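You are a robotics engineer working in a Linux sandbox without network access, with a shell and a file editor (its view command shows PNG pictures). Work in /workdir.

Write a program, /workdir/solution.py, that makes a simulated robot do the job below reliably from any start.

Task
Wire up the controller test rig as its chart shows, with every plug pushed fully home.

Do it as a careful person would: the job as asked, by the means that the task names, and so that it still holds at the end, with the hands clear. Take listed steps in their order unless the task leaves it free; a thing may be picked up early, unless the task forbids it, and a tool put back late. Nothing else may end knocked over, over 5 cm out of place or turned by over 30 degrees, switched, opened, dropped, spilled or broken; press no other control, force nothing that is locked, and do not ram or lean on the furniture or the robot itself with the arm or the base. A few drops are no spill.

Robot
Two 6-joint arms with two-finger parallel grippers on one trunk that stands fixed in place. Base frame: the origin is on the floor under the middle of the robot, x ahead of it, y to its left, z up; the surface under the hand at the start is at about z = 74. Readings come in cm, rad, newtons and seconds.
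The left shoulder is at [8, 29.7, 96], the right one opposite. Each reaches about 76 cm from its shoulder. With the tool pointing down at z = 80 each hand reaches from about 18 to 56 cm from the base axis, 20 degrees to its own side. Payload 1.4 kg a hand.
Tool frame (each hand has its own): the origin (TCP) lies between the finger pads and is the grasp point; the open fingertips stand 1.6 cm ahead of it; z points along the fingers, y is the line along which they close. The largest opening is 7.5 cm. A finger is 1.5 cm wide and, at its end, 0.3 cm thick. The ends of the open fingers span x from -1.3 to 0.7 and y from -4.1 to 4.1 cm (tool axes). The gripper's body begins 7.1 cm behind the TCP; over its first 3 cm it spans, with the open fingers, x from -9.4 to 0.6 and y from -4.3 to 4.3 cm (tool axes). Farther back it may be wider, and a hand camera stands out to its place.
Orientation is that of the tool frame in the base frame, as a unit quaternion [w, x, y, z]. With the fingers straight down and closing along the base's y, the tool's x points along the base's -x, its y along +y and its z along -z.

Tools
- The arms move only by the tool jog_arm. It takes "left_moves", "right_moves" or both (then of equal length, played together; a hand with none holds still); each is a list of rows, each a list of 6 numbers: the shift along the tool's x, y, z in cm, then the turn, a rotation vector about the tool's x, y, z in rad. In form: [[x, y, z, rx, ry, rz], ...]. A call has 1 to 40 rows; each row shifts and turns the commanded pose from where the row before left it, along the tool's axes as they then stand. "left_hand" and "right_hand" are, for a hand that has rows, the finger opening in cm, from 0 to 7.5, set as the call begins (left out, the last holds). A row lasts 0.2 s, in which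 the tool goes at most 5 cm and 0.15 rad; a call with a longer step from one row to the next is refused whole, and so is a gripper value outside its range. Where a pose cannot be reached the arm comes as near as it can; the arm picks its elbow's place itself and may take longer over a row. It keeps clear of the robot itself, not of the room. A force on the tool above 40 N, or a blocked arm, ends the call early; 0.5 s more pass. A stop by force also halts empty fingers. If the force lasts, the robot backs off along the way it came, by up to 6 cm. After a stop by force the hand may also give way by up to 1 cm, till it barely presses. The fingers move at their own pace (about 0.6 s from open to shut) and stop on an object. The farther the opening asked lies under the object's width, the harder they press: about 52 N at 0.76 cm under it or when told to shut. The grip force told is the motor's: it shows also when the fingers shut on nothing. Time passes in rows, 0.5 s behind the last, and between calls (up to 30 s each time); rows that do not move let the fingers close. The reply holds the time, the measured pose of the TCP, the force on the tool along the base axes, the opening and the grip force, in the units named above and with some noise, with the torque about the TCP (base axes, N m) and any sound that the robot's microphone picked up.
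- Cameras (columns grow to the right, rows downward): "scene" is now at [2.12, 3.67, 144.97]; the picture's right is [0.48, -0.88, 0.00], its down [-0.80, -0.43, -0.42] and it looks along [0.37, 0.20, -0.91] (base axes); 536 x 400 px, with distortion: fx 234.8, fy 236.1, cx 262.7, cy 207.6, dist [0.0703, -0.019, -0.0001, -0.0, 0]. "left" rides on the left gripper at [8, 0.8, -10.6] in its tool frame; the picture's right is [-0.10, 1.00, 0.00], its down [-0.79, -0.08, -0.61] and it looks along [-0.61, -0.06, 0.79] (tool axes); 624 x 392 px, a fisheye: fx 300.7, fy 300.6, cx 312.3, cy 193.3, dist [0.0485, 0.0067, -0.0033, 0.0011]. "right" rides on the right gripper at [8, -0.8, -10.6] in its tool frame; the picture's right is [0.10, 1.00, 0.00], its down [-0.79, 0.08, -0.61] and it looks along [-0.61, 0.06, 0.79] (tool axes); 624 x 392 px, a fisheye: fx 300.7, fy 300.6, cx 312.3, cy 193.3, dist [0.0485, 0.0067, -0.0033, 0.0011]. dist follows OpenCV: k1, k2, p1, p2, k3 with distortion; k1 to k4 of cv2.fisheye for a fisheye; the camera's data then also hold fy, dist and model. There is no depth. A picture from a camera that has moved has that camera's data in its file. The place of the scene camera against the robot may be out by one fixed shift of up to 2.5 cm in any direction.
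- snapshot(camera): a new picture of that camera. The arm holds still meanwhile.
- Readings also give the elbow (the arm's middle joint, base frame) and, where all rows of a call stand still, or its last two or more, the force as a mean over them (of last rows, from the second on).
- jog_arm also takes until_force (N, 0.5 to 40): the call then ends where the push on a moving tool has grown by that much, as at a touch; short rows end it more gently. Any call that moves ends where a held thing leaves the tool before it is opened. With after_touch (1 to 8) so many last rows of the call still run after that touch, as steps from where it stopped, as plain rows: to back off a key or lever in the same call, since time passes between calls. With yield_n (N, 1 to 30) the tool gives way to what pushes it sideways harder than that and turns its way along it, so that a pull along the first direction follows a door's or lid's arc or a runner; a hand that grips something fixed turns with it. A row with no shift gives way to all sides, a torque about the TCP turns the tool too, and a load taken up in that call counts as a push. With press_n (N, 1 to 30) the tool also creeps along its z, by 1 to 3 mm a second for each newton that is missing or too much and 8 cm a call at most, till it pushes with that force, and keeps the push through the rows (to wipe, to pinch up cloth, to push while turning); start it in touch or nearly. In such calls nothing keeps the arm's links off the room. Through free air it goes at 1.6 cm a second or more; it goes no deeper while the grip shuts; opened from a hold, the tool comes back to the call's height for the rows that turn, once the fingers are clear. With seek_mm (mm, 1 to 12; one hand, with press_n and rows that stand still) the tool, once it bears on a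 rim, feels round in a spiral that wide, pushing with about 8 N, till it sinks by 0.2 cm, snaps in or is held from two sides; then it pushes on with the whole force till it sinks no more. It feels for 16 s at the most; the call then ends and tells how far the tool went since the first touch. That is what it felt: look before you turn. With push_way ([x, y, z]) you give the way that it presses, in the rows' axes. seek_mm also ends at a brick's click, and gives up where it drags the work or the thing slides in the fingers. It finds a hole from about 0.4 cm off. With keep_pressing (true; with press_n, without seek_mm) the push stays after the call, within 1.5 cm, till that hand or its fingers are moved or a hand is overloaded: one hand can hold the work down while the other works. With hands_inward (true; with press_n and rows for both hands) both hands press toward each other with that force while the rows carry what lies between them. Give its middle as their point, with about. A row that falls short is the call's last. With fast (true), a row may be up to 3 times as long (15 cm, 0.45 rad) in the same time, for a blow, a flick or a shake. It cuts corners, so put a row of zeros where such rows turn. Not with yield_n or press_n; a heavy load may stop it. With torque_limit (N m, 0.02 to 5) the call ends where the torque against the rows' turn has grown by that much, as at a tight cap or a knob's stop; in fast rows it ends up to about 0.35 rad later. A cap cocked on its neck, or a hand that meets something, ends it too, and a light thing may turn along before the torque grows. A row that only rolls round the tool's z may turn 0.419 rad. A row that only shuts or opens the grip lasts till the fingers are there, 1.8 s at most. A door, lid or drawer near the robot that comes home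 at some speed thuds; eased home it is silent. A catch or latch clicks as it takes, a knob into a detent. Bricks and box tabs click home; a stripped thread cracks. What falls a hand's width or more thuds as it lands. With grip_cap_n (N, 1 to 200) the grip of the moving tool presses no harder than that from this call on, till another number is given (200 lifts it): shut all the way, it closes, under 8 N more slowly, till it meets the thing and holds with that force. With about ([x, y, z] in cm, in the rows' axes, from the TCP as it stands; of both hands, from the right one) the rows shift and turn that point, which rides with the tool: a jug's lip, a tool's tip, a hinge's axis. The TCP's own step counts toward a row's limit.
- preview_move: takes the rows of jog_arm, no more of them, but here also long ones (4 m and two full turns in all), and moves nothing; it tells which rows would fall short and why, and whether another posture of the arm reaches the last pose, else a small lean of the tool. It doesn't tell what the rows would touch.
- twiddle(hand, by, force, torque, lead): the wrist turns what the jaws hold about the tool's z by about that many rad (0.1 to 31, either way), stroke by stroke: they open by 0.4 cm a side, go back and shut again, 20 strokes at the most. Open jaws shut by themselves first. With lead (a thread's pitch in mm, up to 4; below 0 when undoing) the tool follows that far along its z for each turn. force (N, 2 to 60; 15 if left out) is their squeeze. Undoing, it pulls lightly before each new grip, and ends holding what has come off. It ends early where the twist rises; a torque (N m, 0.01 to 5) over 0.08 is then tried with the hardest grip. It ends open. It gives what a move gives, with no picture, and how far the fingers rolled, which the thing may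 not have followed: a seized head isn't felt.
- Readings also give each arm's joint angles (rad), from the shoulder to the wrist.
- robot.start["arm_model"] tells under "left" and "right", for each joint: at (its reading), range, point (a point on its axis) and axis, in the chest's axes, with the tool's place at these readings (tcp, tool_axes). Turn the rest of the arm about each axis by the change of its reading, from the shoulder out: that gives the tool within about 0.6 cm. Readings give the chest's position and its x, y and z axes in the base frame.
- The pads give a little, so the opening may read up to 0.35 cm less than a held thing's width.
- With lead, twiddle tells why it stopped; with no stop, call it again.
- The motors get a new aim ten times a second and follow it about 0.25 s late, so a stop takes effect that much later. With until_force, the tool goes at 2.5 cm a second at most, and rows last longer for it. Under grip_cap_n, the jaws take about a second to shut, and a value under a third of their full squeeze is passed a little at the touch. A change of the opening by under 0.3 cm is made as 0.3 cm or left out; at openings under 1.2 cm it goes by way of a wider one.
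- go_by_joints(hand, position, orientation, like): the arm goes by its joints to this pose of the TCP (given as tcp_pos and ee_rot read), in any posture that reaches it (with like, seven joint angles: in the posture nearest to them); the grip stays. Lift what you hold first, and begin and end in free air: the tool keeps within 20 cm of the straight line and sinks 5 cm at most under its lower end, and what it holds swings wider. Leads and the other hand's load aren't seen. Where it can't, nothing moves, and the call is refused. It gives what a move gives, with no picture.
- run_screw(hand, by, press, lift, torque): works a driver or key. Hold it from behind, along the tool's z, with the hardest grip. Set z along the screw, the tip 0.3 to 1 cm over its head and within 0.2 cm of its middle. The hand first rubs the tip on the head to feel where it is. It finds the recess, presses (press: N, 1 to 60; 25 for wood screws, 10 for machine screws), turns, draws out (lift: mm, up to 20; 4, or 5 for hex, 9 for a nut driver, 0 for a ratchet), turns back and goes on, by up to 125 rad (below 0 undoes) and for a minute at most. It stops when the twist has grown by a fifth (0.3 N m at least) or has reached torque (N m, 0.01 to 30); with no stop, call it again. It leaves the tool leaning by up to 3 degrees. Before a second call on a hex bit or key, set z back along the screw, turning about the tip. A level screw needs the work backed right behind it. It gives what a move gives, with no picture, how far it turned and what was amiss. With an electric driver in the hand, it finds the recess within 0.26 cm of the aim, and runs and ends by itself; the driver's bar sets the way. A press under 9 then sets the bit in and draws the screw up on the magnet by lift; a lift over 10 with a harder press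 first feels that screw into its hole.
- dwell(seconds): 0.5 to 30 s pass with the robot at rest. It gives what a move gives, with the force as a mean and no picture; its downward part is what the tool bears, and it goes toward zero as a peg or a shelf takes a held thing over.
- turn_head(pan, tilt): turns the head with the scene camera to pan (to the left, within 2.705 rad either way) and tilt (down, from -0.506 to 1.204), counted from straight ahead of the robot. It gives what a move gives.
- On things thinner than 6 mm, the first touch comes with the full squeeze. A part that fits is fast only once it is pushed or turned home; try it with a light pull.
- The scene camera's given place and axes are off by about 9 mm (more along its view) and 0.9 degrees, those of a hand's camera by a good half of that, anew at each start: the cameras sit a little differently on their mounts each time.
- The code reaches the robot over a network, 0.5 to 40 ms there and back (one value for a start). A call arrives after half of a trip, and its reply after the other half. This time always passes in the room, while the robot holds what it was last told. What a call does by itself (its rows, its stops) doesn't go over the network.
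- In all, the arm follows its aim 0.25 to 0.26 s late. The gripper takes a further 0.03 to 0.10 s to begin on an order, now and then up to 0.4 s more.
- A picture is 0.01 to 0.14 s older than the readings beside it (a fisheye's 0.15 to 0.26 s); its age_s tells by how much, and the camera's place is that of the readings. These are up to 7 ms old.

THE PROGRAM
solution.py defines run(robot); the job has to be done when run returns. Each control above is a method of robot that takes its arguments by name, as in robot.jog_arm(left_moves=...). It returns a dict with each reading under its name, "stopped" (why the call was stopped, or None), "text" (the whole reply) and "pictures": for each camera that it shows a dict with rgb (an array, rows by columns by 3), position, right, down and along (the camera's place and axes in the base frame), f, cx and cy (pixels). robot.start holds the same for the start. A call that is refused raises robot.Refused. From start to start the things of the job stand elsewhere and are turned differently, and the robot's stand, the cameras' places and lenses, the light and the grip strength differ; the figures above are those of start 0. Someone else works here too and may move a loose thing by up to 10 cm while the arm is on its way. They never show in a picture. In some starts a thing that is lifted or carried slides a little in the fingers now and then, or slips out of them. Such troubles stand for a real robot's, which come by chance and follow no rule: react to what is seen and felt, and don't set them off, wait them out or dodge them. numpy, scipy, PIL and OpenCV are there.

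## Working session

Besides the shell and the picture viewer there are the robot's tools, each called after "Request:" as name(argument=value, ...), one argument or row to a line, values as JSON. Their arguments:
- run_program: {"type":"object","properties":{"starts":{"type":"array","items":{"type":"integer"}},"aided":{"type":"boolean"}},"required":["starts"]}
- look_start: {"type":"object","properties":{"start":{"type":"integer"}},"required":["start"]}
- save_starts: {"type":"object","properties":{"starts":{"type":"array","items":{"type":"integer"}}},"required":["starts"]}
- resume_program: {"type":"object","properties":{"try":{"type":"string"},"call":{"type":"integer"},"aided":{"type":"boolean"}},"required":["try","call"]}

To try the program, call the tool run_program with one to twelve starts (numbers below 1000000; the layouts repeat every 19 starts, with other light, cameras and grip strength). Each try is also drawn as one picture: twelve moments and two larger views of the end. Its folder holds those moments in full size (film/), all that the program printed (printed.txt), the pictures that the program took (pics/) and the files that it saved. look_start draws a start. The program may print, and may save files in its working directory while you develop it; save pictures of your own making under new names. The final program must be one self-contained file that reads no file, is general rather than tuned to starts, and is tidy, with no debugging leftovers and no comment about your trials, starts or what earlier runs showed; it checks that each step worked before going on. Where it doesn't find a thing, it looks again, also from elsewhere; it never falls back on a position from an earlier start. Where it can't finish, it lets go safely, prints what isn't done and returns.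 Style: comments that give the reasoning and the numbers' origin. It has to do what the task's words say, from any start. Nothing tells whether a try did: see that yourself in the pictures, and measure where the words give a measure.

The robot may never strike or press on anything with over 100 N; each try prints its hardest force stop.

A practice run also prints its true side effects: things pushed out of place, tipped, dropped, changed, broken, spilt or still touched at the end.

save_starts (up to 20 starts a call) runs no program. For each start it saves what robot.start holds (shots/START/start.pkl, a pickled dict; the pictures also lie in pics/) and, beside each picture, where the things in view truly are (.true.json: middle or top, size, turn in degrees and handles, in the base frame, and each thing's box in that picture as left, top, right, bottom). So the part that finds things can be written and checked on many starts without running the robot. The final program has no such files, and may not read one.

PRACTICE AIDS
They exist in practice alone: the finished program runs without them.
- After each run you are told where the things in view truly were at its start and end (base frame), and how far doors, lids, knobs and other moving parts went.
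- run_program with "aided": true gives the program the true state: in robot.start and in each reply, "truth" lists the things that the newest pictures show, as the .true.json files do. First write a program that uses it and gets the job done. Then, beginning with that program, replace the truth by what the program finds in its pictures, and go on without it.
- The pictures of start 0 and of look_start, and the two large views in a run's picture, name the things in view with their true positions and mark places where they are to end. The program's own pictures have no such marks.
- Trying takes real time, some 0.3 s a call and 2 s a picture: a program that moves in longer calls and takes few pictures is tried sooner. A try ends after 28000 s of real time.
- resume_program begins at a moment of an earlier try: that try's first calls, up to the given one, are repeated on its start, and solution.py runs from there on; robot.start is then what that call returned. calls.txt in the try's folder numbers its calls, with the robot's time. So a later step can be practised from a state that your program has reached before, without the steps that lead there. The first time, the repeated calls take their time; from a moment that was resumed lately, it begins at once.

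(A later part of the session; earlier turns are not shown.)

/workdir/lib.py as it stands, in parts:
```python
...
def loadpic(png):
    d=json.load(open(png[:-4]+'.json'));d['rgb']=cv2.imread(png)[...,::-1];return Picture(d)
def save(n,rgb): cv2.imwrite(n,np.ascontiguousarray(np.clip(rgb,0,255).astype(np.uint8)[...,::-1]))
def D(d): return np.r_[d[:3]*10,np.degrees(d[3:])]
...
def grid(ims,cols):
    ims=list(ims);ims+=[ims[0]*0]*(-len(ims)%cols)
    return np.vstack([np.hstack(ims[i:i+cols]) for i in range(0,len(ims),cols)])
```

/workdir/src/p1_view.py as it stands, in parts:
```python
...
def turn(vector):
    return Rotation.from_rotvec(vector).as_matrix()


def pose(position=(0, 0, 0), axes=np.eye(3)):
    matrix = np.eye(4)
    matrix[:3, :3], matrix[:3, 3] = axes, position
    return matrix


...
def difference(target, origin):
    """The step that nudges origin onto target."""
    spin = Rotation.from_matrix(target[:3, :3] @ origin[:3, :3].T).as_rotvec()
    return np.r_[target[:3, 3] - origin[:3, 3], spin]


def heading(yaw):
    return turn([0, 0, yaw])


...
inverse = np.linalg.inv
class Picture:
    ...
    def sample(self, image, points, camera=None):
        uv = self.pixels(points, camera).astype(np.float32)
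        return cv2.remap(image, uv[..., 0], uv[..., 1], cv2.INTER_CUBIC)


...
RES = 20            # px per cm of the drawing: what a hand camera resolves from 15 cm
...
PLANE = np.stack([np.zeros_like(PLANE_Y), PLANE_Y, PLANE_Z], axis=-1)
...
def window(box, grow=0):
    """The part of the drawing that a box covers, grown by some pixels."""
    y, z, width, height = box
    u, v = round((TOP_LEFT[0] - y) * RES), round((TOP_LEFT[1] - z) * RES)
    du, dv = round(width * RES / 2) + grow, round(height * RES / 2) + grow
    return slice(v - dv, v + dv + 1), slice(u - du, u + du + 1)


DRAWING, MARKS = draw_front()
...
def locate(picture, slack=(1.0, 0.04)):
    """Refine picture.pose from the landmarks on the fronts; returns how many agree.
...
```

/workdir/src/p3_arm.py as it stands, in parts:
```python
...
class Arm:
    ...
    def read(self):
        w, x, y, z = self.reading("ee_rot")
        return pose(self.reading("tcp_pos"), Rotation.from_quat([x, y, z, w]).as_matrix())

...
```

```bash
cd /workdir; ls; cat src/p1_view.py
```

```text
ba.pkl
ba.py
ba2.pkl
base0.py
cam.py
exp.py
exp_head.py
fitmarks.py
last.sh
lib.py
mont.py
ortho.npy
ortho.py
pics
plugba.py
runs
shots
sil.py
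solution.py
src
start0
t_find.py
t_fing.py
t_loc.py
v
import copy

import cv2
import numpy as np
from scipy.ndimage import gaussian_filter1d, map_coordinates
from scipy.optimize import least_squares
from scipy.spatial.transform import Rotation


# ---------------------------------------------------------------- geometry

def turn(vector):
    return Rotation.from_rotvec(vector).as_matrix()


def pose(position=(0, 0, 0), axes=np.eye(3)):
    matrix = np.eye(4)
    matrix[:3, :3], matrix[:3, 3] = axes, position
    return matrix


def place(matrix, points):
    return np.asarray(points, float) @ matrix[:3, :3].T + matrix[:3, 3]


def nudged(matrix, step):
    """The pose shifted by step[:3] and turned about its own origin by step[3:]."""
    return pose(matrix[:3, 3] + step[:3], turn(step[3:]) @ matrix[:3, :3])


def difference(target, origin):
    """The step that nudges origin onto target."""
    spin = Rotation.from_matrix(target[:3, :3] @ origin[:3, :3].T).as_rotvec()
    return np.r_[target[:3, 3] - origin[:3, 3], spin]


def heading(yaw):
    return turn([0, 0, yaw])


def hand_axes(lean, yaw=0.0):
    """Fingers down, then leant forward (degrees) and swung about the vertical (rad)."""
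    return heading(yaw) @ turn([0, -np.radians(lean), 0]) @ np.diag([-1.0, 1.0, -1.0])


inverse = np.linalg.inv


class Picture:
    """A camera's picture with its lens; pose is where the camera is taken to be."""

    def __init__(self, data):
        self.rgb = np.ascontiguousarray(data["rgb"])
        self.grey = cv2.cvtColor(self.rgb, cv2.COLOR_RGB2GRAY).astype(np.float32)
        axes = np.array([data["right"], data["down"], data["along"]], float).T
        self.read = pose(data["position"], Rotation.from_matrix(axes).as_matrix())
        self.pose = self.read.copy()
        self.focal = np.array([data["f"], data.get("fy", data["f"])])
        self.centre = np.array([data["cx"], data["cy"]])
        self.dist = np.r_[data.get("dist", []), np.zeros(5)]
        self.fisheye = data.get("model") == "fisheye"

    def pixels(self, points, camera=None):
        camera = self.pose if camera is None else camera
        q = (np.asarray(points, float) - camera[:3, 3]) @ camera[:3, :3]
        k = self.dist
        if self.fisheye:
            r = np.hypot(q[..., 0], q[..., 1]) + 1e-9
            t = np.arctan2(r, q[..., 2])
            gain = t * np.polyval([k[3], k[2], k[1], k[0], 1], t * t) / r
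        else:
            depth = np.maximum(q[..., 2], 1e-3)
            r2 = np.minimum((q[..., 0] ** 2 + q[..., 1] ** 2) / depth ** 2, 3.0)
            gain = np.polyval([k[4], k[1], k[0], 1], r2) / depth
        return q[..., :2] * gain[..., None] * self.focal + self.centre

    def holds(self, uv, margin=2):
        size = np.array(self.grey.shape[::-1]) - 1
        return np.all((uv > margin) & (uv < size - margin), axis=-1)

    def sample(self, image, points, camera=None):
        uv = self.pixels(points, camera).astype(np.float32)
        return cv2.remap(image, uv[..., 0], uv[..., 1], cv2.INTER_CUBIC)


# ---------------------------------------------------------------- the rig's front
# The four devices stand in a row with their fronts in one plane. The rig frame
# has its origin in the mouth of PAD 2, x into the devices, y to the left, z up.
# The sizes (cm) are those of the equipment, taken from rectified close-ups;
# where the rig stands is found anew in every picture.

MAT = -3.2
# left edge, right edge, top edge, grey value
FRONTS = [(29.85, 12.35, 2.75, 45), (11.8, -11.8, 2.9, 140),
          (-12.65, -20.5, 6.3, 60), (-21.2, -32.9, 2.7, 42)]
# y, and the width and height of the mouth (equal: it is round)
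SOCKETS = {"HEADSET": (23.5, .42, .42), "DATA": (17.2, .92, .34),
           "AUDIO": (9.2, .42, .42), "PAD 1": (4.6, 1.29, .54), "PAD 2": (0.0, 1.29, .54),
           "POWER": (-4.6, .62, .62), "VIDEO": (-9.2, 1.49, .54),
           "12 V": (-16.56, .62, .62), "IN": (-24.95, 1.49, .54)}
# text, y, z, width, height
LABELS = [("HEADSET", 23.47, 1.81, 4.10, .61), ("DATA", 17.18, 1.82, 2.78, .80),
          ("DOCK", 21.16, -1.85, 3.81, .96), ("AUDIO", 9.22, 1.82, 3.45, .78),
          ("PAD", 5.15, 1.81, 2.41, .87), ("PAD", .55, 1.81, 2.41, .87),
          ("2", -1.39, 1.82, .66, .87), ("POWER", -4.57, 1.81, 3.50, .66),
          ("VIDEO", -9.14, 1.82, 3.50, .79), ("SUPPLY", -16.58, 3.31, 4.62, .87),
          ("12", -15.95, 1.83, 1.35, .97), ("V", -17.49, 1.81, .87, 1.02),
          ("IN", -24.92, 1.82, 1.23, 1.05), ("MONITOR", -27.12, -1.85, 4.95, .80)]
DISPLAY = (-16.58, 4.99, 5.99, 1.56)
RES = 20            # px per cm of the drawing: what a hand camera resolves from 15 cm
TOP_LEFT = (36.0, 11.0)
PLANE_Y, PLANE_Z = np.meshgrid(TOP_LEFT[0] - np.arange(76 * RES) / RES,
                               TOP_LEFT[1] - np.arange(19 * RES) / RES)
PLANE = np.stack([np.zeros_like(PLANE_Y), PLANE_Y, PLANE_Z], axis=-1)


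def lettering(word):
    """The ink (0..1) of a word in bold capitals, cut to its outline."""
    ink = np.zeros((160, 110 * len(word) + 60), np.uint8)
    cv2.putText(ink, word, (20, 120), cv2.FONT_HERSHEY_SIMPLEX, 4, 255, 16, cv2.LINE_AA)
    left, top, width, height = cv2.boundingRect(ink)
    return ink[top:top + height, left:left + width].astype(np.float32) / 255


def draw_front():
    """A grey drawing of the fronts, and the boxes (y, z, width, height) of its landmarks."""
    def cover(y, z, width, height):
        dy, dz = abs(PLANE_Y - y) - width / 2, abs(PLANE_Z - z) - height / 2
        outside = np.hypot(PLANE_Y - y, PLANE_Z - z) - width / 2 if width == height else np.maximum(dy, dz)
        return np.clip(0.5 - outside * RES, 0, 1)

    def paint(share, grey):
        drawing[:] += share * (grey - drawing)

    drawing = np.full(PLANE_Y.shape, 90, np.float32)
    marks = []
    for left, right, top, grey in FRONTS:
        paint(cover((left + right) / 2, (top + MAT) / 2, left - right, top - MAT), grey)
    light = drawing > 100
    for y, width, height in SOCKETS.values():
        paint(cover(y, 0, width + .16, height + .16), 110)
        paint(cover(y, 0, width, height), 28)
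        marks.append((y, 0, width + .7, height + .7))
    for text, y, z, width, height in LABELS:
        ink = cv2.GaussianBlur(np.pad(lettering(text), 10), (0, 0), 2)
        rows, columns = np.array(ink.shape) - 20
        u = (y - PLANE_Y) / width * columns + columns / 2 + 9.5
        v = (z - PLANE_Z) / height * rows + rows / 2 + 9.5
        paint(cv2.remap(ink, u.astype(np.float32), v.astype(np.float32), cv2.INTER_LINEAR),
              np.where(light, 28, 170))
        marks.append((y, z, width + .4, height + .5))
    paint(cover(*DISPLAY), 18)
    y, z, width, height = DISPLAY
    marks += [(y + side * (width / 2 - .3), z, 1.4, height + .5) for side in (1, -1)]
    return cv2.GaussianBlur(drawing, (0, 0), 0.9), marks


def window(box, grow=0):
    """The part of the drawing that a box covers, grown by some pixels."""
    y, z, width, height = box
    u, v = round((TOP_LEFT[0] - y) * RES), round((TOP_LEFT[1] - z) * RES)
    du, dv = round(width * RES / 2) + grow, round(height * RES / 2) + grow
    return slice(v - dv, v + dv + 1), slice(u - du, u + du + 1)


DRAWING, MARKS = draw_front()


def summit(before, at, after):
    """Where a parabola through three neighbouring values peaks."""
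    return (before - after) / (2 * np.minimum(before - 2 * at + after, -1e-9))


def match_marks(picture, reach):
    """For each landmark in view: its correlation at all shifts up to reach (px)."""
    maps = {}
    for box in MARKS:
        if picture.holds(picture.pixels(PLANE[window(box)][[0, -1], [0, -1]])).all():
            seen = picture.sample(picture.grey, PLANE[window(box, reach)])
            maps[box] = cv2.matchTemplate(seen, DRAWING[window(box)], cv2.TM_CCOEFF_NORMED)
    return maps


def peak_shift(scores):
    """The best shift (y, z in cm) in a correlation map and its score, 0 if on the rim."""
    v, u = np.unravel_index(scores.argmax(), scores.shape)
    reach = len(scores) // 2
    if max(abs(u - reach), abs(v - reach)) == reach:
        return np.zeros(2), 0.0
    shift = reach - np.array([u + summit(*scores[v, u - 1:u + 2]), v + summit(*scores[v - 1:v + 2, u])])
    return shift / RES, scores[v, u]


def locate(picture, slack=(1.0, 0.04)):
    """Refine picture.pose from the landmarks on the fronts; returns how many agree.

    slack is how far (cm, rad) the given pose may be out.
    """
    prior = picture.pose.copy()
    weights = 1 / np.repeat(slack, 3)
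    # All landmarks vote for one shift first, since alike sockets repeat every 4.6 cm.
    maps = match_marks(picture, 2 * RES)
    if len(maps) < 4:
        return 0
    votes = sum(np.maximum(cv2.dilate(m, np.ones((7, 7))), 0) ** 3 for m in maps.values())
    picture.pose[1:3, 3] -= peak_shift(cv2.GaussianBlur(votes, (0, 0), 2))[0]
    step = difference(picture.pose, prior)
    for reach, least, spread in ((16, .6, 1.0), (7, .65, .3), (4, .7, .15)):
        points, seen, trust = [], [], []
        for box, scores in match_marks(picture, reach).items():
            shift, score = peak_shift(scores)
            if score > least:
                points.append([0, box[0], box[1]])
                seen.append(picture.pixels(np.r_[0, box[:2] + shift]))
                # A half hidden landmark correlates worse and its peak is less sure.
                trust.append(min(1.0, .1 / (1 - score + 1e-6)))
        if len(points) < 4:
            picture.pose = prior
            return 0
        trust = np.array(trust)[:, None] / spread

        def misses(x):
            return picture.pixels(points, nudged(prior, x)) - seen

        for _ in range(3):
            soft = trust / np.sqrt(1 + ((misses(step) * trust) ** 2).sum(1, keepdims=True) / 4)
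            step = least_squares(lambda x: np.r_[(misses(x) * soft).ravel(), x * weights], step, method="lm").x
        picture.pose = nudged(prior, step)
    picture.misses = dict(zip(map(tuple, points), zip(misses(step), trust[:, 0] * spread)))
    return int((np.linalg.norm(misses(step), axis=1) < .6).sum())


def search_front(picture):
    """Locate a picture with no idea where the rig stands; returns how many landmarks agree.

    The tester's white front with its five sockets is looked for on upright planes
    at all distances, a little turned and tilted, since the wrist may be out by 6 degrees.
    """
    coarse = 5
    box = window((0, .4, 22.6, 4.4))
    template = cv2.GaussianBlur(DRAWING, (0, 0), 4)[box][::RES // coarse, ::RES // coarse]
    y, z = np.meshgrid(np.arange(50, -50, -1 / coarse), np.arange(9, -9, -1 / coarse))
    plane = np.stack([0 * y, y, z], axis=-1)
    eye = picture.read[:3, 3]
    trials = []
    for distance in np.geomspace(18, 50, 24):
        for yaw in np.radians([-16, -8, 0, 8, 16]):
            for roll in np.radians([-5, -2.5, 0, 2.5, 5]):
                frame = pose([*eye[:2], 77], heading(yaw) @ turn([roll, 0, 0])) @ pose([distance, 0, 0])
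                seen = picture.sample(picture.grey, plane, inverse(frame) @ picture.read)
                scores = cv2.matchTemplate(cv2.GaussianBlur(seen, (0, 0), .8), template, cv2.TM_CCOEFF_NORMED)
                _, score, _, (u, v) = cv2.minMaxLoc(scores)
                trials.append((score, frame @ pose(plane[v, u] - PLANE[box][0, 0])))
    results = []
    for _, frame in sorted(trials, key=lambda trial: -trial[0])[:6]:
        picture.pose = inverse(frame) @ picture.read
        locate(picture, (5.0, .15))
        results.append((locate(picture, (5.0, .15)), picture.pose))
    count, picture.pose = max(results, key=lambda result: result[0])
    return count
```

```bash
cd /workdir; cat src/p2_shape.py; cat src/p3_arm.py
```

```text
# ---------------------------------------------------------------- outlines

def section(x, width, height, radius):
    """Points round a rounded rectangle that stands across the x axis."""
    quarter = np.arange(24) // 6
    angle = (quarter + np.arange(24) % 6 / 5) * np.pi / 2
    y = np.where(quarter % 3 == 0, 1, -1) * (width / 2 - radius) + radius * np.cos(angle)
    z = np.where(quarter < 2, 1, -1) * (height / 2 - radius) + radius * np.sin(angle)
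    return np.stack([np.full(24, x), y, z], axis=1)


def cone(x0, radius0, x1, radius1):
    return np.vstack([section(x, 2 * r, 2 * r, r) for x, r in ((x0, radius0), (x1, radius1))])


class Kind:
    """A kind of plug. Its frame: x along it, the origin on the shoulder behind the metal tip."""

    def __init__(self, colour, width, height, length, tip, relief=1.02):
        self.colour, self.width, self.height, self.length, self.tip = colour, width, height, length, tip
        self.round = width == height
        radius = width / 2 if self.round else .23
        body = np.vstack([section(x, width, height, radius) for x in (0, -length)])
        end = -length - relief
        # Body and strain relief are measured; the cord may bend anywhere in a funnel behind them.
        self.parts = [body, cone(-length, .41, end, .27)]
        self.covers = [cone(end + .1, .35, end - 2, .75)]


KINDS = {"audio": Kind("green", 1.05, 1.05, 2.7, 1.5, relief=1.22),
         "slim": Kind("yellow", 1.35, 1.0, 2.75, .7), "wide": Kind("yellow", 1.66, 1.11, 2.76, 1.0),
         "barrel": Kind("red", 1.17, 1.17, 2.7, 1.1), "video": Kind("blue", 2.07, 1.22, 2.76, 1.0)}


def tint(rgb, colour):
    """How strongly each pixel shows a lead's colour; grey things give about 0."""
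    r, g, b = np.moveaxis(rgb.astype(np.float32), -1, 0)
    return {"green": g - np.maximum(r, b), "yellow": np.minimum(r, g) - b,
            "red": r - np.maximum(g, b), "blue": b - np.maximum(r, g)}[colour]


def outline(picture, parts, covers, where):
    """Points along the silhouette of convex parts: on the thing, in the picture, and their normals."""
    hulls = []
    for vertices in parts + covers:
        uv = picture.pixels(place(where, vertices))
        order = cv2.convexHull(uv.astype(np.float32), returnPoints=False)[:, 0]
        along = np.roll(uv[order], -1, 0) - uv[order]
        length = np.linalg.norm(along, axis=1) + 1e-9
        hulls.append((vertices[order], uv[order], along[:, ::-1] * [1, -1] / length[:, None], length))
    found = []
    for k, (vertices, uv, normals, length) in enumerate(hulls[:len(parts)]):
        run = np.r_[0, np.cumsum(length)]
        marks = np.arange(.5, run[-1], max(1.0, run[-1] / 120))
        edge = np.searchsorted(run, marks) - 1
        share = ((marks - run[edge]) / length[edge])[:, None]
        points = vertices[edge] * (1 - share) + np.roll(vertices, -1, 0)[edge] * share
        at = picture.pixels(place(where, points))
        free = picture.holds(at, 4)
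        for _, corners, sides, _ in hulls[:k] + hulls[k + 1:]:
            free &= (((at + normals[edge])[:, None] - corners) * sides).sum(2).max(1) > 1.5
        found.append((points[free], at[free], normals[edge][free]))
    return [np.concatenate(column) for column in zip(*found)]


def find_edges(field, at, normals, reach):
    """How far along each normal the field drops most, and by how much."""
    offsets = np.arange(-reach - 2.5, reach + 2.51, .25)
    uv = at[:, None] + normals[:, None] * offsets[:, None]
    profile = map_coordinates(field, [uv[..., 1], uv[..., 0]], order=1, mode="nearest")
    slope = -gaussian_filter1d(profile, 3.2, axis=1, order=1, mode="nearest")
    row, i = np.arange(len(at)), slope[:, 10:-10].argmax(1) + 10
    before, top, after = slope[row, i - 1], slope[row, i], slope[row, i + 1]
    drop = np.where((top > before) & (top >= after), profile[row, i - 9] - profile[row, i + 9], 0)
    return offsets[i] + .25 * np.clip(summit(before, top, after), -1, 1), drop


def fit_outline(picture, field, parts, covers, prior, slack, reaches=(8, 5, 3, 2, 1.5), least=14):
    """Move a thing from prior till its silhouette lies on the edges of the field.

    slack (cm, rad; in the thing's own axes) says how sure prior is. Returns the
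    pose and the share of the silhouette that has an edge within 0.8 px.
    """
    step, share = np.zeros(6), 0.0

    def moved(x):
        return prior @ pose(x[:3], turn(x[3:]))

    for reach in reaches:
        points, at, normals = outline(picture, parts, covers, moved(step))
        if len(points) < 15:
            return prior, 0.0
        offset, drop = find_edges(field, at, normals, reach)
        good = drop > max(least, .25 * np.percentile(drop, 80))
        if good.sum() < 10:
            return prior, 0.0

        def misses(x):
            return (((picture.pixels(place(moved(x), points)) - at) * normals).sum(1) - offset)[good]

        for _ in range(3):
            miss = misses(step)
            slopes = np.stack([(misses(step + 1e-4 * e) - miss) / 1e-4 for e in np.eye(6)], axis=1)
            # Neighbouring edge points share their errors, so each counts as if 1 px unsure.
            weight = 1 / (1 + (miss / (.08 * reach ** 2 + .25)) ** 2)
            normal = slopes.T @ (slopes * weight[:, None]) + np.diag(1 / np.square(slack))
            step = step - np.linalg.solve(normal, slopes.T @ (weight * miss) + step / np.square(slack))
        share = (abs(misses(step)) < .8).sum() / len(points)
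    return moved(step), share


# The corner of the fingertips that is lowest when the hand leans forward (tool frame).
CORNER = np.array([.55, 0, 1.6])


def finger_parts(opening):
    """The last 2.6 cm of both wedge-shaped fingers in the tool frame, and their roots."""
    def level(side, z, near, far, thick_near, thick_far):
        return [(x, side * (opening / 2 + y), z)
                for x, y in ((near, 0), (far, 0), (near, thick_near), (far, thick_far))]

    tips = [level(s, 1.6, .55, -.58, .28, .28) + level(s, -1, .55, -2.66, .74, .6) for s in (1, -1)]
    roots = [level(s, -.9, .7, -2.66, .85, .7) + level(s, -4, .7, -6, 3, 3) for s in (1, -1)]
    return list(np.array(tips)), list(np.array(roots))


def find_mount(pictures, mount, opening):
    """Where the camera really sits on the hand, from the open fingertips in its pictures.

    The fingers stay put from picture to picture, so in the brightest of all they
    stand dark against a light ground. Returns the mount and how well it fits.
    """
    picture = copy.copy(pictures[0])
    picture.pose = mount
    dark = -np.max([p.rgb.max(2) for p in pictures], axis=0).astype(np.float32)
    parts, covers = finger_parts(opening)
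    points, _, normals = outline(picture, parts, covers, pose())
    shifts = np.mgrid[-1.6:1.7:.16, -1.3:1.4:.16, -1.6:1.7:.32].reshape(3, -1).T
    at = picture.pixels(points[::3] + shifts[:, None])
    soft = cv2.GaussianBlur(dark, (0, 0), 1.5)
    inner, outer = (map_coordinates(soft, (at + side * normals[::3]).T[::-1], order=1, mode="nearest")
                    for side in (-3, 3))
    start = shifts[np.clip(inner - outer, -60, 60).sum(0).argmax()]
    tool, share = fit_outline(picture, dark, parts, covers, pose(start), [1, 1, 1, .005, .005, .005])
    return inverse(tool) @ mount, share


# ---------------------------------------------------------------- plugs on the mat

TOP_RES = 8         # px per cm of the view from above
TOP_X, TOP_Y = np.meshgrid(-np.arange(34 * TOP_RES) / TOP_RES,
                           40 - np.arange(80 * TOP_RES) / TOP_RES, indexing="ij")
ABOVE = np.stack([TOP_X, TOP_Y, np.full(TOP_X.shape, MAT + .5)], axis=-1)
COLOURS = ("green", "yellow", "red", "blue")


def lead_map(picture, colour):
    """From above: how much (0..1) each spot of the mat shows a lead's colour."""
    rgb = picture.sample(picture.rgb, ABOVE).astype(np.float32)
    seen = picture.holds(picture.pixels(ABOVE))
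    # The mat is grey, so its colour is the camera's cast.
    mat = np.median(rgb[seen], axis=0) + 1 if seen.any() else np.ones(3)
    rgb *= mat.mean() / mat
    saturation = tint(rgb, colour) / (rgb.max(2) + .15 * mat.mean())
    return np.clip((saturation - .1) / .2, 0, 1) * seen


def plug_stencil(kind, yaw):
    """Weights that add up to 1 on a plug with its cord and clear mat around it."""
    ahead, left = -np.mgrid[-4 * TOP_RES:4 * TOP_RES + 1, -4 * TOP_RES:4 * TOP_RES + 1] / TOP_RES
    along = ahead * np.cos(yaw) + left * np.sin(yaw)
    across = abs(left * np.cos(yaw) - ahead * np.sin(yaw))
    body = (abs(along) < 1.3) & (across < kind.width / 2 - .05)
    cord = (along < -1.6) & (along > -3.2) & (across < .2)
    sides = (abs(along) < 1.3) & (abs(across - kind.width / 2 - .6) < .3)
    ahead = (abs(along - 2.4) < .6) & (across < kind.width / 2)
    behind = (abs(along + 2.6) < .6) & (abs(across - .85) < .3)
    return sum(weight * area / area.sum() for weight, area in
               ((.8, body), (.2, cord), (-.35, sides), (-.25, ahead), (-.2, behind))).astype(np.float32)


def fit_lying(picture, kind, guess, reaches=(8, 5, 3, 2, 1.5)):
    """Fit a plug that lies on the mat; its height and tilt have little freedom."""
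    yaw = np.arctan2(guess[1, 0], guess[0, 0])
    prior = pose([*guess[:2, 3], MAT + kind.height / 2], heading(yaw))
    return fit_outline(picture, tint(picture.rgb, kind.colour), kind.parts, kind.covers, prior,
                       [.7, .7, .06, .02, .02, .3], reaches)


def find_plugs(picture, colour):
    """The plugs of one colour on the mat, as (fit, name of kind, pose), best first."""
    shown = lead_map(picture, colour)
    names = [name for name, kind in KINDS.items() if kind.colour == colour]
    yaws = np.radians(np.arange(-180, 180, 12))
    scores = np.array([cv2.filter2D(shown, -1, plug_stencil(KINDS[names[0]], yaw),
                                    borderType=cv2.BORDER_CONSTANT) for yaw in yaws])
    best = scores.max(0)
    found = []
    for _ in range(5):
        v, u = np.unravel_index(best.argmax(), best.shape)
        if best[v, u] < .5:
            break
        middle, yaw = ABOVE[v, u], yaws[scores[:, v, u].argmax()]
        best[np.linalg.norm(ABOVE - middle, axis=-1) < 1.6] = 0
        fits = []
        for name in names:
            for way in (yaw, yaw + np.pi):
                guess = pose(middle, heading(way)) @ pose([1.35, 0, 0])
                where, share = fit_lying(picture, KINDS[name], guess, (5, 3, 2, 1.5))
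                fits.append((share - .1 * (way != yaw), name, where))
        found.append(max(fits, key=lambda fit: fit[0]))
    plugs = []
    for fit in sorted(found, key=lambda fit: -fit[0]):
        # A strain relief can pass for a small plug that faces backward, inside the real one.
        if fit[0] > .45 and all(axis_gap(fit[2], other[2]) > .8 for other in plugs):
            plugs.append(fit)
    return plugs


def axis_gap(first, second):
    """The least distance between two plugs' axes, from shoulder to strain relief."""
    axis = np.linspace([0, 0, 0], [-3.7, 0, 0], 12)
    return np.linalg.norm(place(first, axis)[:, None] - place(second, axis), axis=2).min()


# ---------------------------------------------------------------- the arms

STILL = np.zeros(6)


class Arm:
    """One arm. Its goals are true poses of the tool in the rig frame.

    The motors' readings are out by millimetres and degrees, so each picture that
    shows the rig renews the correction from the read pose to the true one.
    """

    def __init__(self, robot, side):
        self.robot, self.side = robot, side
        self.reply = robot.start
        self.command = self.read()
        self.given_mount = inverse(self.read()) @ Picture(robot.start["pictures"][side]).read
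        self.mount = self.given_mount
        self.frame = pose()         # base frame to rig frame
        self.error = STILL

    def reading(self, name):
        return np.array(self.reply[f"{self.side}_{name}"])

    def read(self):
        w, x, y, z = self.reading("ee_rot")
        return pose(self.reading("tcp_pos"), Rotation.from_quat([x, y, z, w]).as_matrix())

    def tool(self):
        return nudged(self.frame @ self.read(), self.error)

    def in_base(self, goal):
        return inverse(self.frame) @ nudged(goal, -self.error)

    @staticmethod
    def rows(start, goal, pace=4.5):
        step = difference(goal, start)
        count = int(max(np.linalg.norm(step[:3]) / pace, np.linalg.norm(step[3:]) / .14)) + 1
        return [np.r_[axes.T @ step[:3], axes.T @ step[3:]] / count
                for axes in (nudged(start, step * k / count)[:3, :3] for k in range(count))]

    def jog(self, rows, opening=None, **options):
        """Run rows and keep track of the commanded pose; returns why they were stopped."""
        options[self.side + "_moves"] = [[float(v) for v in row] for row in rows]
        if opening is not None:
            options[self.side + "_hand"] = float(opening)
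        self.reply = self.robot.jog_arm(**options)
        path = [self.command]
        for row in rows:
            path += [path[-1] @ pose(row[:3] * k / 10, turn(row[3:] * k / 10)) for k in range(1, 11)]
        self.command = path[-1]
        if self.reply["stopped"]:
            # The command then lies on the path, as far along as the tool got.
            self.command = min(path, key=lambda p: np.linalg.norm(p[:3, 3] - self.read()[:3, 3]))
        if "press_n" in options:
            self.command = self.read()
        return self.reply["stopped"]

    def send(self, goal, pace=4.5, rest=0, **options):
        """Command a pose that is given in the base frame."""
        return self.jog(self.rows(self.command, goal, pace) + [STILL] * rest, **options)

    def move(self, goal, pace=4.5, rest=0, **options):
        return self.send(self.in_base(goal), pace, rest, **options)

    def snapshot(self):
        return Picture(self.robot.snapshot(camera=self.side)["pictures"][self.side])

    def look(self):
        """A picture, placed in the rig frame by the landmarks if enough of them show."""
        picture = self.snapshot()
        read = self.frame @ picture.read @ inverse(self.given_mount)
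        picture.pose = nudged(read, self.error) @ self.mount
        guess = picture.pose.copy()
        picture.marks = locate(picture)
        if picture.marks >= 5:
            self.error = difference(picture.pose @ inverse(self.mount), read)
        else:
            picture.pose = guess
        return picture
```

```bash
cd /workdir; cat exp_head.py exp.py lib.py last.sh; ls runs runs/006_start8/pics
```

```text
np.set_printoptions(precision=2,suppress=True,linewidth=170)
import pickle
def D(d): return np.r_[d[:3]*10,np.degrees(d[3:])]
def setup(a):
    pics=[Picture(a.robot.start['pictures'][a.side])]
    y=22 if a.side=='left' else -6
    a.send(pose([34,y,93],hand_axes(35)),rest=3)
    p=a.snapshot();pics.append(p);n=search_front(p)
    assert n>=8
    a.frame=pose(p.pose[:3,3]-p.read[:3,3]);a.error=difference(p.pose@inverse(a.mount),a.frame@p.read@inverse(a.mount))
    print('front',n,a.frame[:3,3],D(a.error))
    a.move(pose([-18,8 if a.side=='left' else -18,17],hand_axes(3)),rest=3)
    pics.append(a.snapshot())
    a.mount,q=find_mount(pics,a.mount,float(a.reading('finger_gap')));print('mount',q,D(difference(a.mount,a.given_mount)))
    p=a.look();print('marks',p.marks,D(a.error))
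    return p
def grip_pose(W,back,lean,up):
    yaw=np.arctan2(W[1,0],W[0,0]);c=place(W,[-back,0,0]);c[2]=MAT+up
    return pose(c,hand_axes(lean,yaw))@pose(-CORNER)
def pick(a,kind,W,lean,back=1.8):
    a.move(grip_pose(W,back,lean,3.0),rest=3,opening=kind.width+1.8)
    for up in (3.0,1.6):
        p=a.look();W2,q=fit_lying(p,kind,W,(12,8,5,3,2,1.5));print('hover',p.marks,q,D(difference(W2,W)),D(difference(a.tool(),grip_pose(W2,back,lean,up))));W=W2
        if up==3.0:
            g=grip_pose(W,back,lean,1.6);a.move(g,rest=3)
    g=grip_pose(W,back,lean,-.15);e=difference(g,a.tool())
    st=a.send(nudged(a.command,e),pace=.4,rest=2,until_force=10);print('down',st,D(difference(a.tool(),g)),a.reading('ft_force'))
    p=a.look();W2,q=fit_lying(p,kind,W);print('at mat',p.marks,q,D(difference(W2,W)),'corner',place(a.tool(),CORNER)-[0,0,MAT])
    a.jog([STILL]*3,opening=0);print('gap',a.reading('finger_gap'),a.reading('grip_force'))
    H=inverse(grip_pose(W,back,lean,0))@W
    H=inhand(a,kind,H,a.look())
    a.send(nudged(a.command,np.array([0,0,3.2,0,0,0])),pace=1.5,rest=2)
    return inhand(a,kind,H,a.look())
def inhand(a,kind,H,p):
    T=p.pose@inverse(a.mount)
    W,q=fit_outline(p,tint(p.rgb,kind.colour),kind.parts,kind.covers,T@H,[.5,.1,.3,.01,.15,.05])
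    H2=inverse(T)@W
    print('  inhand',p.marks,round(q,2),D(difference(inverse(H)@H2,pose())),'corner in plug',place(inverse(H2),CORNER),'tip',place(W,[kind.tip,0,0]),'rot',np.degrees(Rotation.from_matrix(W[:3,:3]).as_rotvec()))
    return H2
def servo(a,kind,H,sock,d,n=4):
    for k in range(n):
        g=pose([-d-kind.tip,SOCKETS[sock][0],0])@inverse(H)
        e=difference(g,a.tool());print('servo',d,D(e))
        a.send(nudged(a.command,e),rest=3,pace=3)
        H=inhand(a,kind,H,a.look())
    return H
def run(robot):
    a=Arm(robot,'left'); b=Arm(robot,'right')
    b.send(pose([32,-25,95],hand_axes(25)))
    p=setup(a)
    F={c:find_plugs(p,c) for c in COLOURS}
    for c in F: print(c,[(round(q,2),n,W[:3,3]) for q,n,W in F[c]])
    for name,sock in (('wide','PAD 2'),):
        kind=KINDS[name];W=[f for f in F[kind.colour] if f[1]==name][0][2]
        H=pick(a,kind,W,35)
        H=servo(a,kind,H,sock,2.5,2)
        H=servo(a,kind,H,sock,.6,4)
        pickle.dump((a.command,a.mount,a.given_mount,a.frame,a.error,H),open('state.pkl','wb'))
        for k in range(6):
            st=a.send(nudged(a.command,np.array([.4,0,0,0,0,0])),pace=.2,rest=2);print('push',st,a.reading('ft_force'),D(difference(a.command,a.read())),a.reply.get('sound'))
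            H=inhand(a,kind,H,a.look())
        print(a.reply['text'])
import pickle,json,time,glob,sys,os
for f in sorted(glob.glob('/workdir/src/p*.py')): exec(compile(open(f).read(),f,'exec'))
np.set_printoptions(precision=2,suppress=True,linewidth=170)
def loadpic(png):
    d=json.load(open(png[:-4]+'.json'));d['rgb']=cv2.imread(png)[...,::-1];return Picture(d)
def save(n,rgb): cv2.imwrite(n,np.ascontiguousarray(np.clip(rgb,0,255).astype(np.uint8)[...,::-1]))
def D(d): return np.r_[d[:3]*10,np.degrees(d[3:])]
def zoom(p,centre,pts=(),half=(50,40),s=5,gamma=.8):
    M=np.array([[-s,0,(centre[0]+half[0])*s],[0,-s,(centre[1]+half[1])*s]],float)
    im=cv2.warpAffine((255*(p.rgb/255.)**gamma).astype(np.uint8),M,(2*half[0]*s,2*half[1]*s),flags=cv2.INTER_CUBIC)
    for P,col in pts:
        for q in np.reshape(P,(-1,2)):
            u=M@np.r_[q,1];cv2.circle(im,(int(u[0]*4),int(u[1]*4)),4,col,-1,cv2.LINE_AA,2)
    return im
def grid(ims,cols):
    ims=list(ims);ims+=[ims[0]*0]*(-len(ims)%cols)
    return np.vstack([np.hstack(ims[i:i+cols]) for i in range(0,len(ims),cols)])
#!/bin/bash
ls -d /workdir/runs/* | tail -1
runs:
002_start1
003_start8
004_start13
004_start3
005_start8
006_start8
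007_start8

runs/006_start8/pics:
000_left.json
000_left.png
000_right.json
000_right.png
000_scene.json
000_scene.png
003_left.json
003_left.png
006_left.json
006_left.png
007_left.json
007_left.png
```

```bash
cd /workdir; cat > t_search.py <<'E'
from lib import *
fs=['runs/006_start8/pics/003_left.png','runs/003_start8/pics/003_left.png','runs/003_start8/pics/004_right.png','runs/004_start13/pics/011_left.png']
ims=[]
for f in fs:
    p=loadpic(f);print(f,p.read[:3,3])
    fr=pose([47.6,14.5,77.2]);p.pose=inverse(fr)@p.read
    locate(p,(5,.15));n=locate(p);print(n,D(difference(p.pose,inverse(fr)@p.read)))
    ims.append(p.rgb)
save('v/a.png',grid(ims,2))
E
python t_search.py
```

```text
runs/006_start8/pics/003_left.png [21.29 23.01 97.3 ]
25 [-6.05 -3.63 -4.06 -1.03 -0.69  0.27]
runs/003_start8/pics/003_left.png [22.   32.73 96.4 ]
22 [-14.74  -7.34   2.57  -1.22   2.33   1.3 ]
runs/003_start8/pics/004_right.png [ 20.17 -12.65  98.37]
0 [0. 0. 0. 0. 0. 0.]
runs/004_start13/pics/011_left.png [26.63 19.89 88.18]
18 [-10.55   5.32  -4.51  -0.58  -3.82  -2.32]
```

View /workdir/v/a.png

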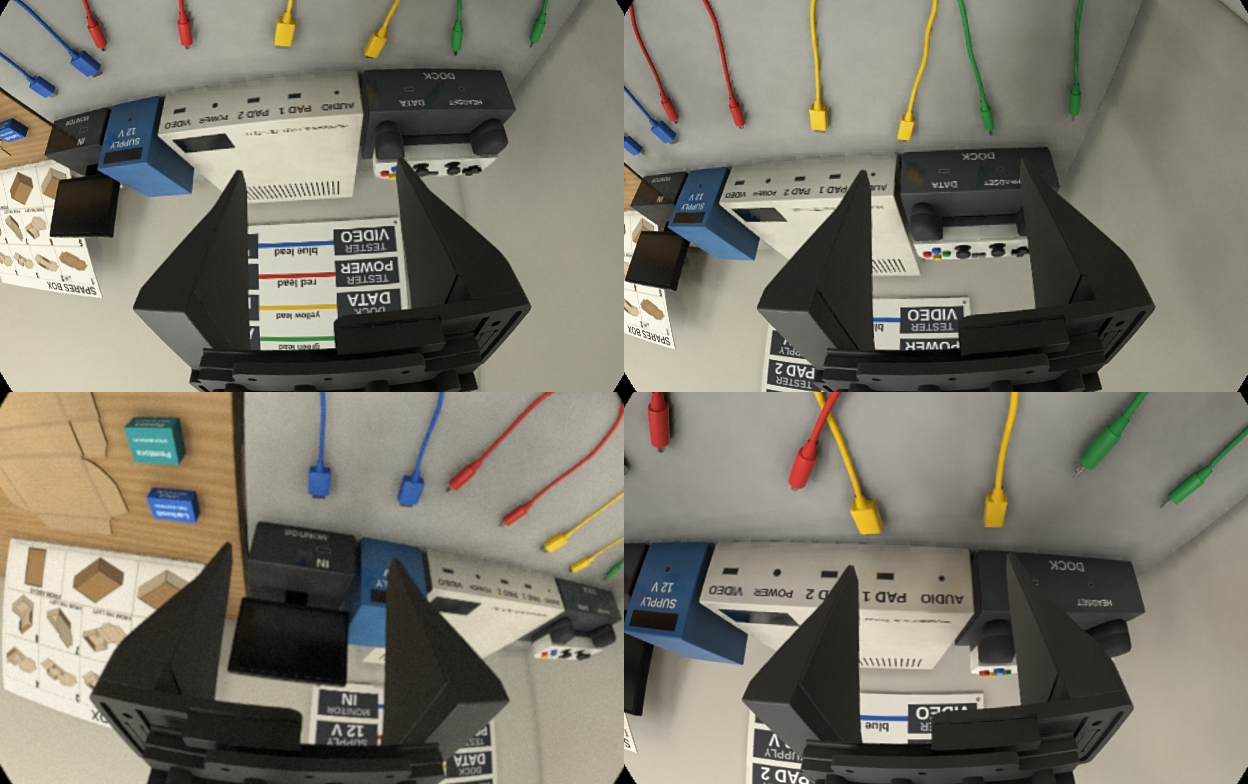

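```bash
cd /workdir; cat > t_search.py <<'E'
from lib import *
f='runs/006_start8/pics/003_left.png'
picture=p=loadpic(f)
coarse = 5
box = window((0, .4, 22.6, 4.4))
template = cv2.GaussianBlur(DRAWING, (0, 0), 4)[box][::RES // coarse, ::RES // coarse]
y, z = np.meshgrid(np.arange(50, -50, -1 / coarse), np.arange(9, -9, -1 / coarse))
plane = np.stack([0 * y, y, z], axis=-1)
eye = picture.read[:3, 3]
ims=[]
for distance in (22,26,27,30):
    frame = pose([*eye[:2], 77]) @ pose([distance, 0, 0])
    seen = picture.sample(picture.grey, plane, inverse(frame) @ picture.read)
    scores = cv2.matchTemplate(cv2.GaussianBlur(seen, (0, 0), .8), template, cv2.TM_CCOEFF_NORMED)
    _, score, _, (u, v) = cv2.minMaxLoc(scores)
    print(distance,score,(frame @ pose(plane[v, u] - PLANE[box][0, 0]))[:3,3])
    s=seen.copy();s[:template.shape[0],:template.shape[1]]=template;ims.append(s)
save('v/a.png',cv2.resize(np.dstack([np.vstack(ims)]*3),None,fx=2,fy=2))
E
python t_search.py
```

```text
22 0.40303942561149597 [43.29 -0.09 76.2 ]
26 0.6206532716751099 [47.29 15.31 77.6 ]
27 0.674771249294281 [48.29 14.91 76.8 ]
30 0.4265884757041931 [51.29 13.91 74.8 ]
```

View /workdir/v/a.png

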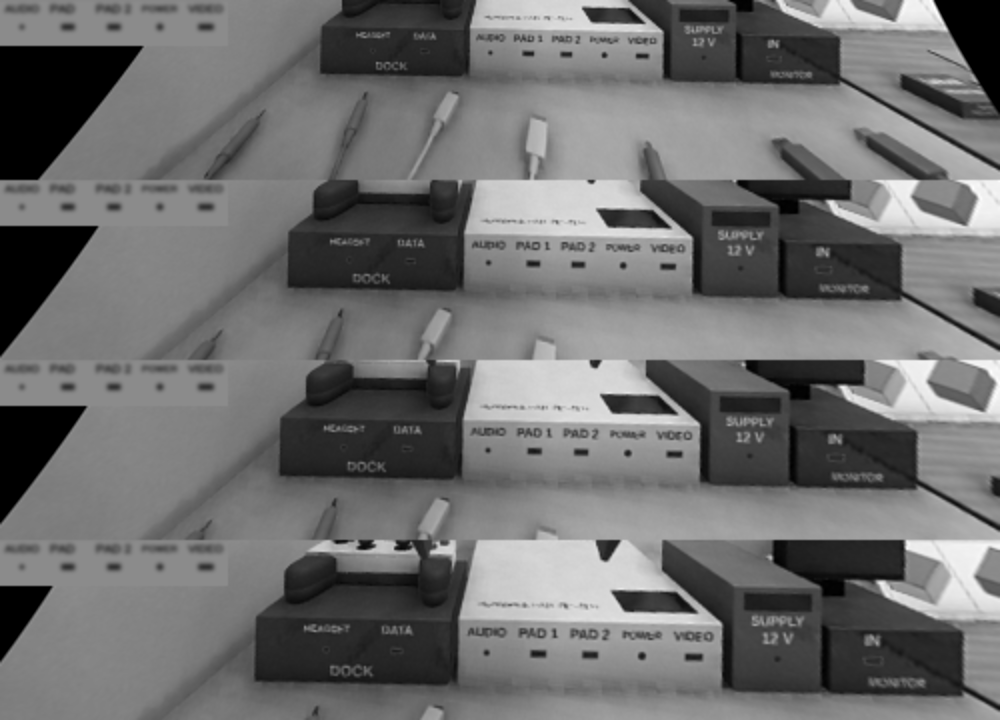

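```bash
cd /workdir; cat > t_search.py <<'E'
from lib import *
f='runs/006_start8/pics/003_left.png'
picture=p=loadpic(f)
coarse = 5
box = window((0, .4, 22.6, 4.4))
template = cv2.GaussianBlur(DRAWING, (0, 0), 4)[box][::RES // coarse, ::RES // coarse]
y, z = np.meshgrid(np.arange(50, -50, -1 / coarse), np.arange(9, -9, -1 / coarse))
plane = np.stack([0 * y, y, z], axis=-1)
eye = picture.read[:3, 3]
trials=[]
for distance in np.geomspace(18, 50, 24):
    for yaw in np.radians([-16, -8, 0, 8, 16]):
        for roll in np.radians([-5, -2.5, 0, 2.5, 5]):
            frame = pose([*eye[:2], 77], heading(yaw) @ turn([roll, 0, 0])) @ pose([distance, 0, 0])
            seen = picture.sample(picture.grey, plane, inverse(frame) @ picture.read)
            scores = cv2.matchTemplate(cv2.GaussianBlur(seen, (0, 0), .8), template, cv2.TM_CCOEFF_NORMED)
            _, score, _, (u, v) = cv2.minMaxLoc(scores)
            trials.append((score,distance,np.degrees(yaw),np.degrees(roll),*(frame @ pose(plane[v, u] - PLANE[box][0, 0]))[:3,3],seen[v:v+23,u:u+114].std()))
print(np.array(sorted(trials)[::-1][:14]))
E
python t_search.py
```

```text
[[ 1.   29.34 16.    5.   39.01 67.67 86.15  0.  ]
 [ 1.   26.85 16.    2.5  36.84 66.17 84.63  0.  ]
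 [ 1.   26.85 16.   -2.5  36.47 67.46 81.72  0.  ]
 [ 1.   25.68 16.    0.   35.53 66.52 82.    0.  ]
 [ 1.   24.56 16.    0.   34.62 65.64 81.8   0.  ]
 [ 1.   24.56 16.   -2.5  34.66 65.49 81.78  0.  ]
 [ 1.   24.56 16.   -5.   34.93 64.56 67.21  0.  ]
 [ 1.   23.5  16.   -5.   33.43 65.92 68.46  0.  ]
 [ 1.   22.48 16.    5.   33.31 62.62 84.66  0.  ]
 [ 1.   22.48 16.    2.5  33.35 62.48 84.32  0.  ]
 [ 1.   22.48 16.   -5.   34.15 59.72 69.2   0.  ]
 [ 1.   21.5  16.    5.   32.09 63.34 82.14  0.  ]
 [ 1.   21.5  16.    2.5  32.53 61.82 84.3   0.  ]
 [ 1.   21.5  16.   -2.5  34.45 55.11 70.21  0.  ]]
```

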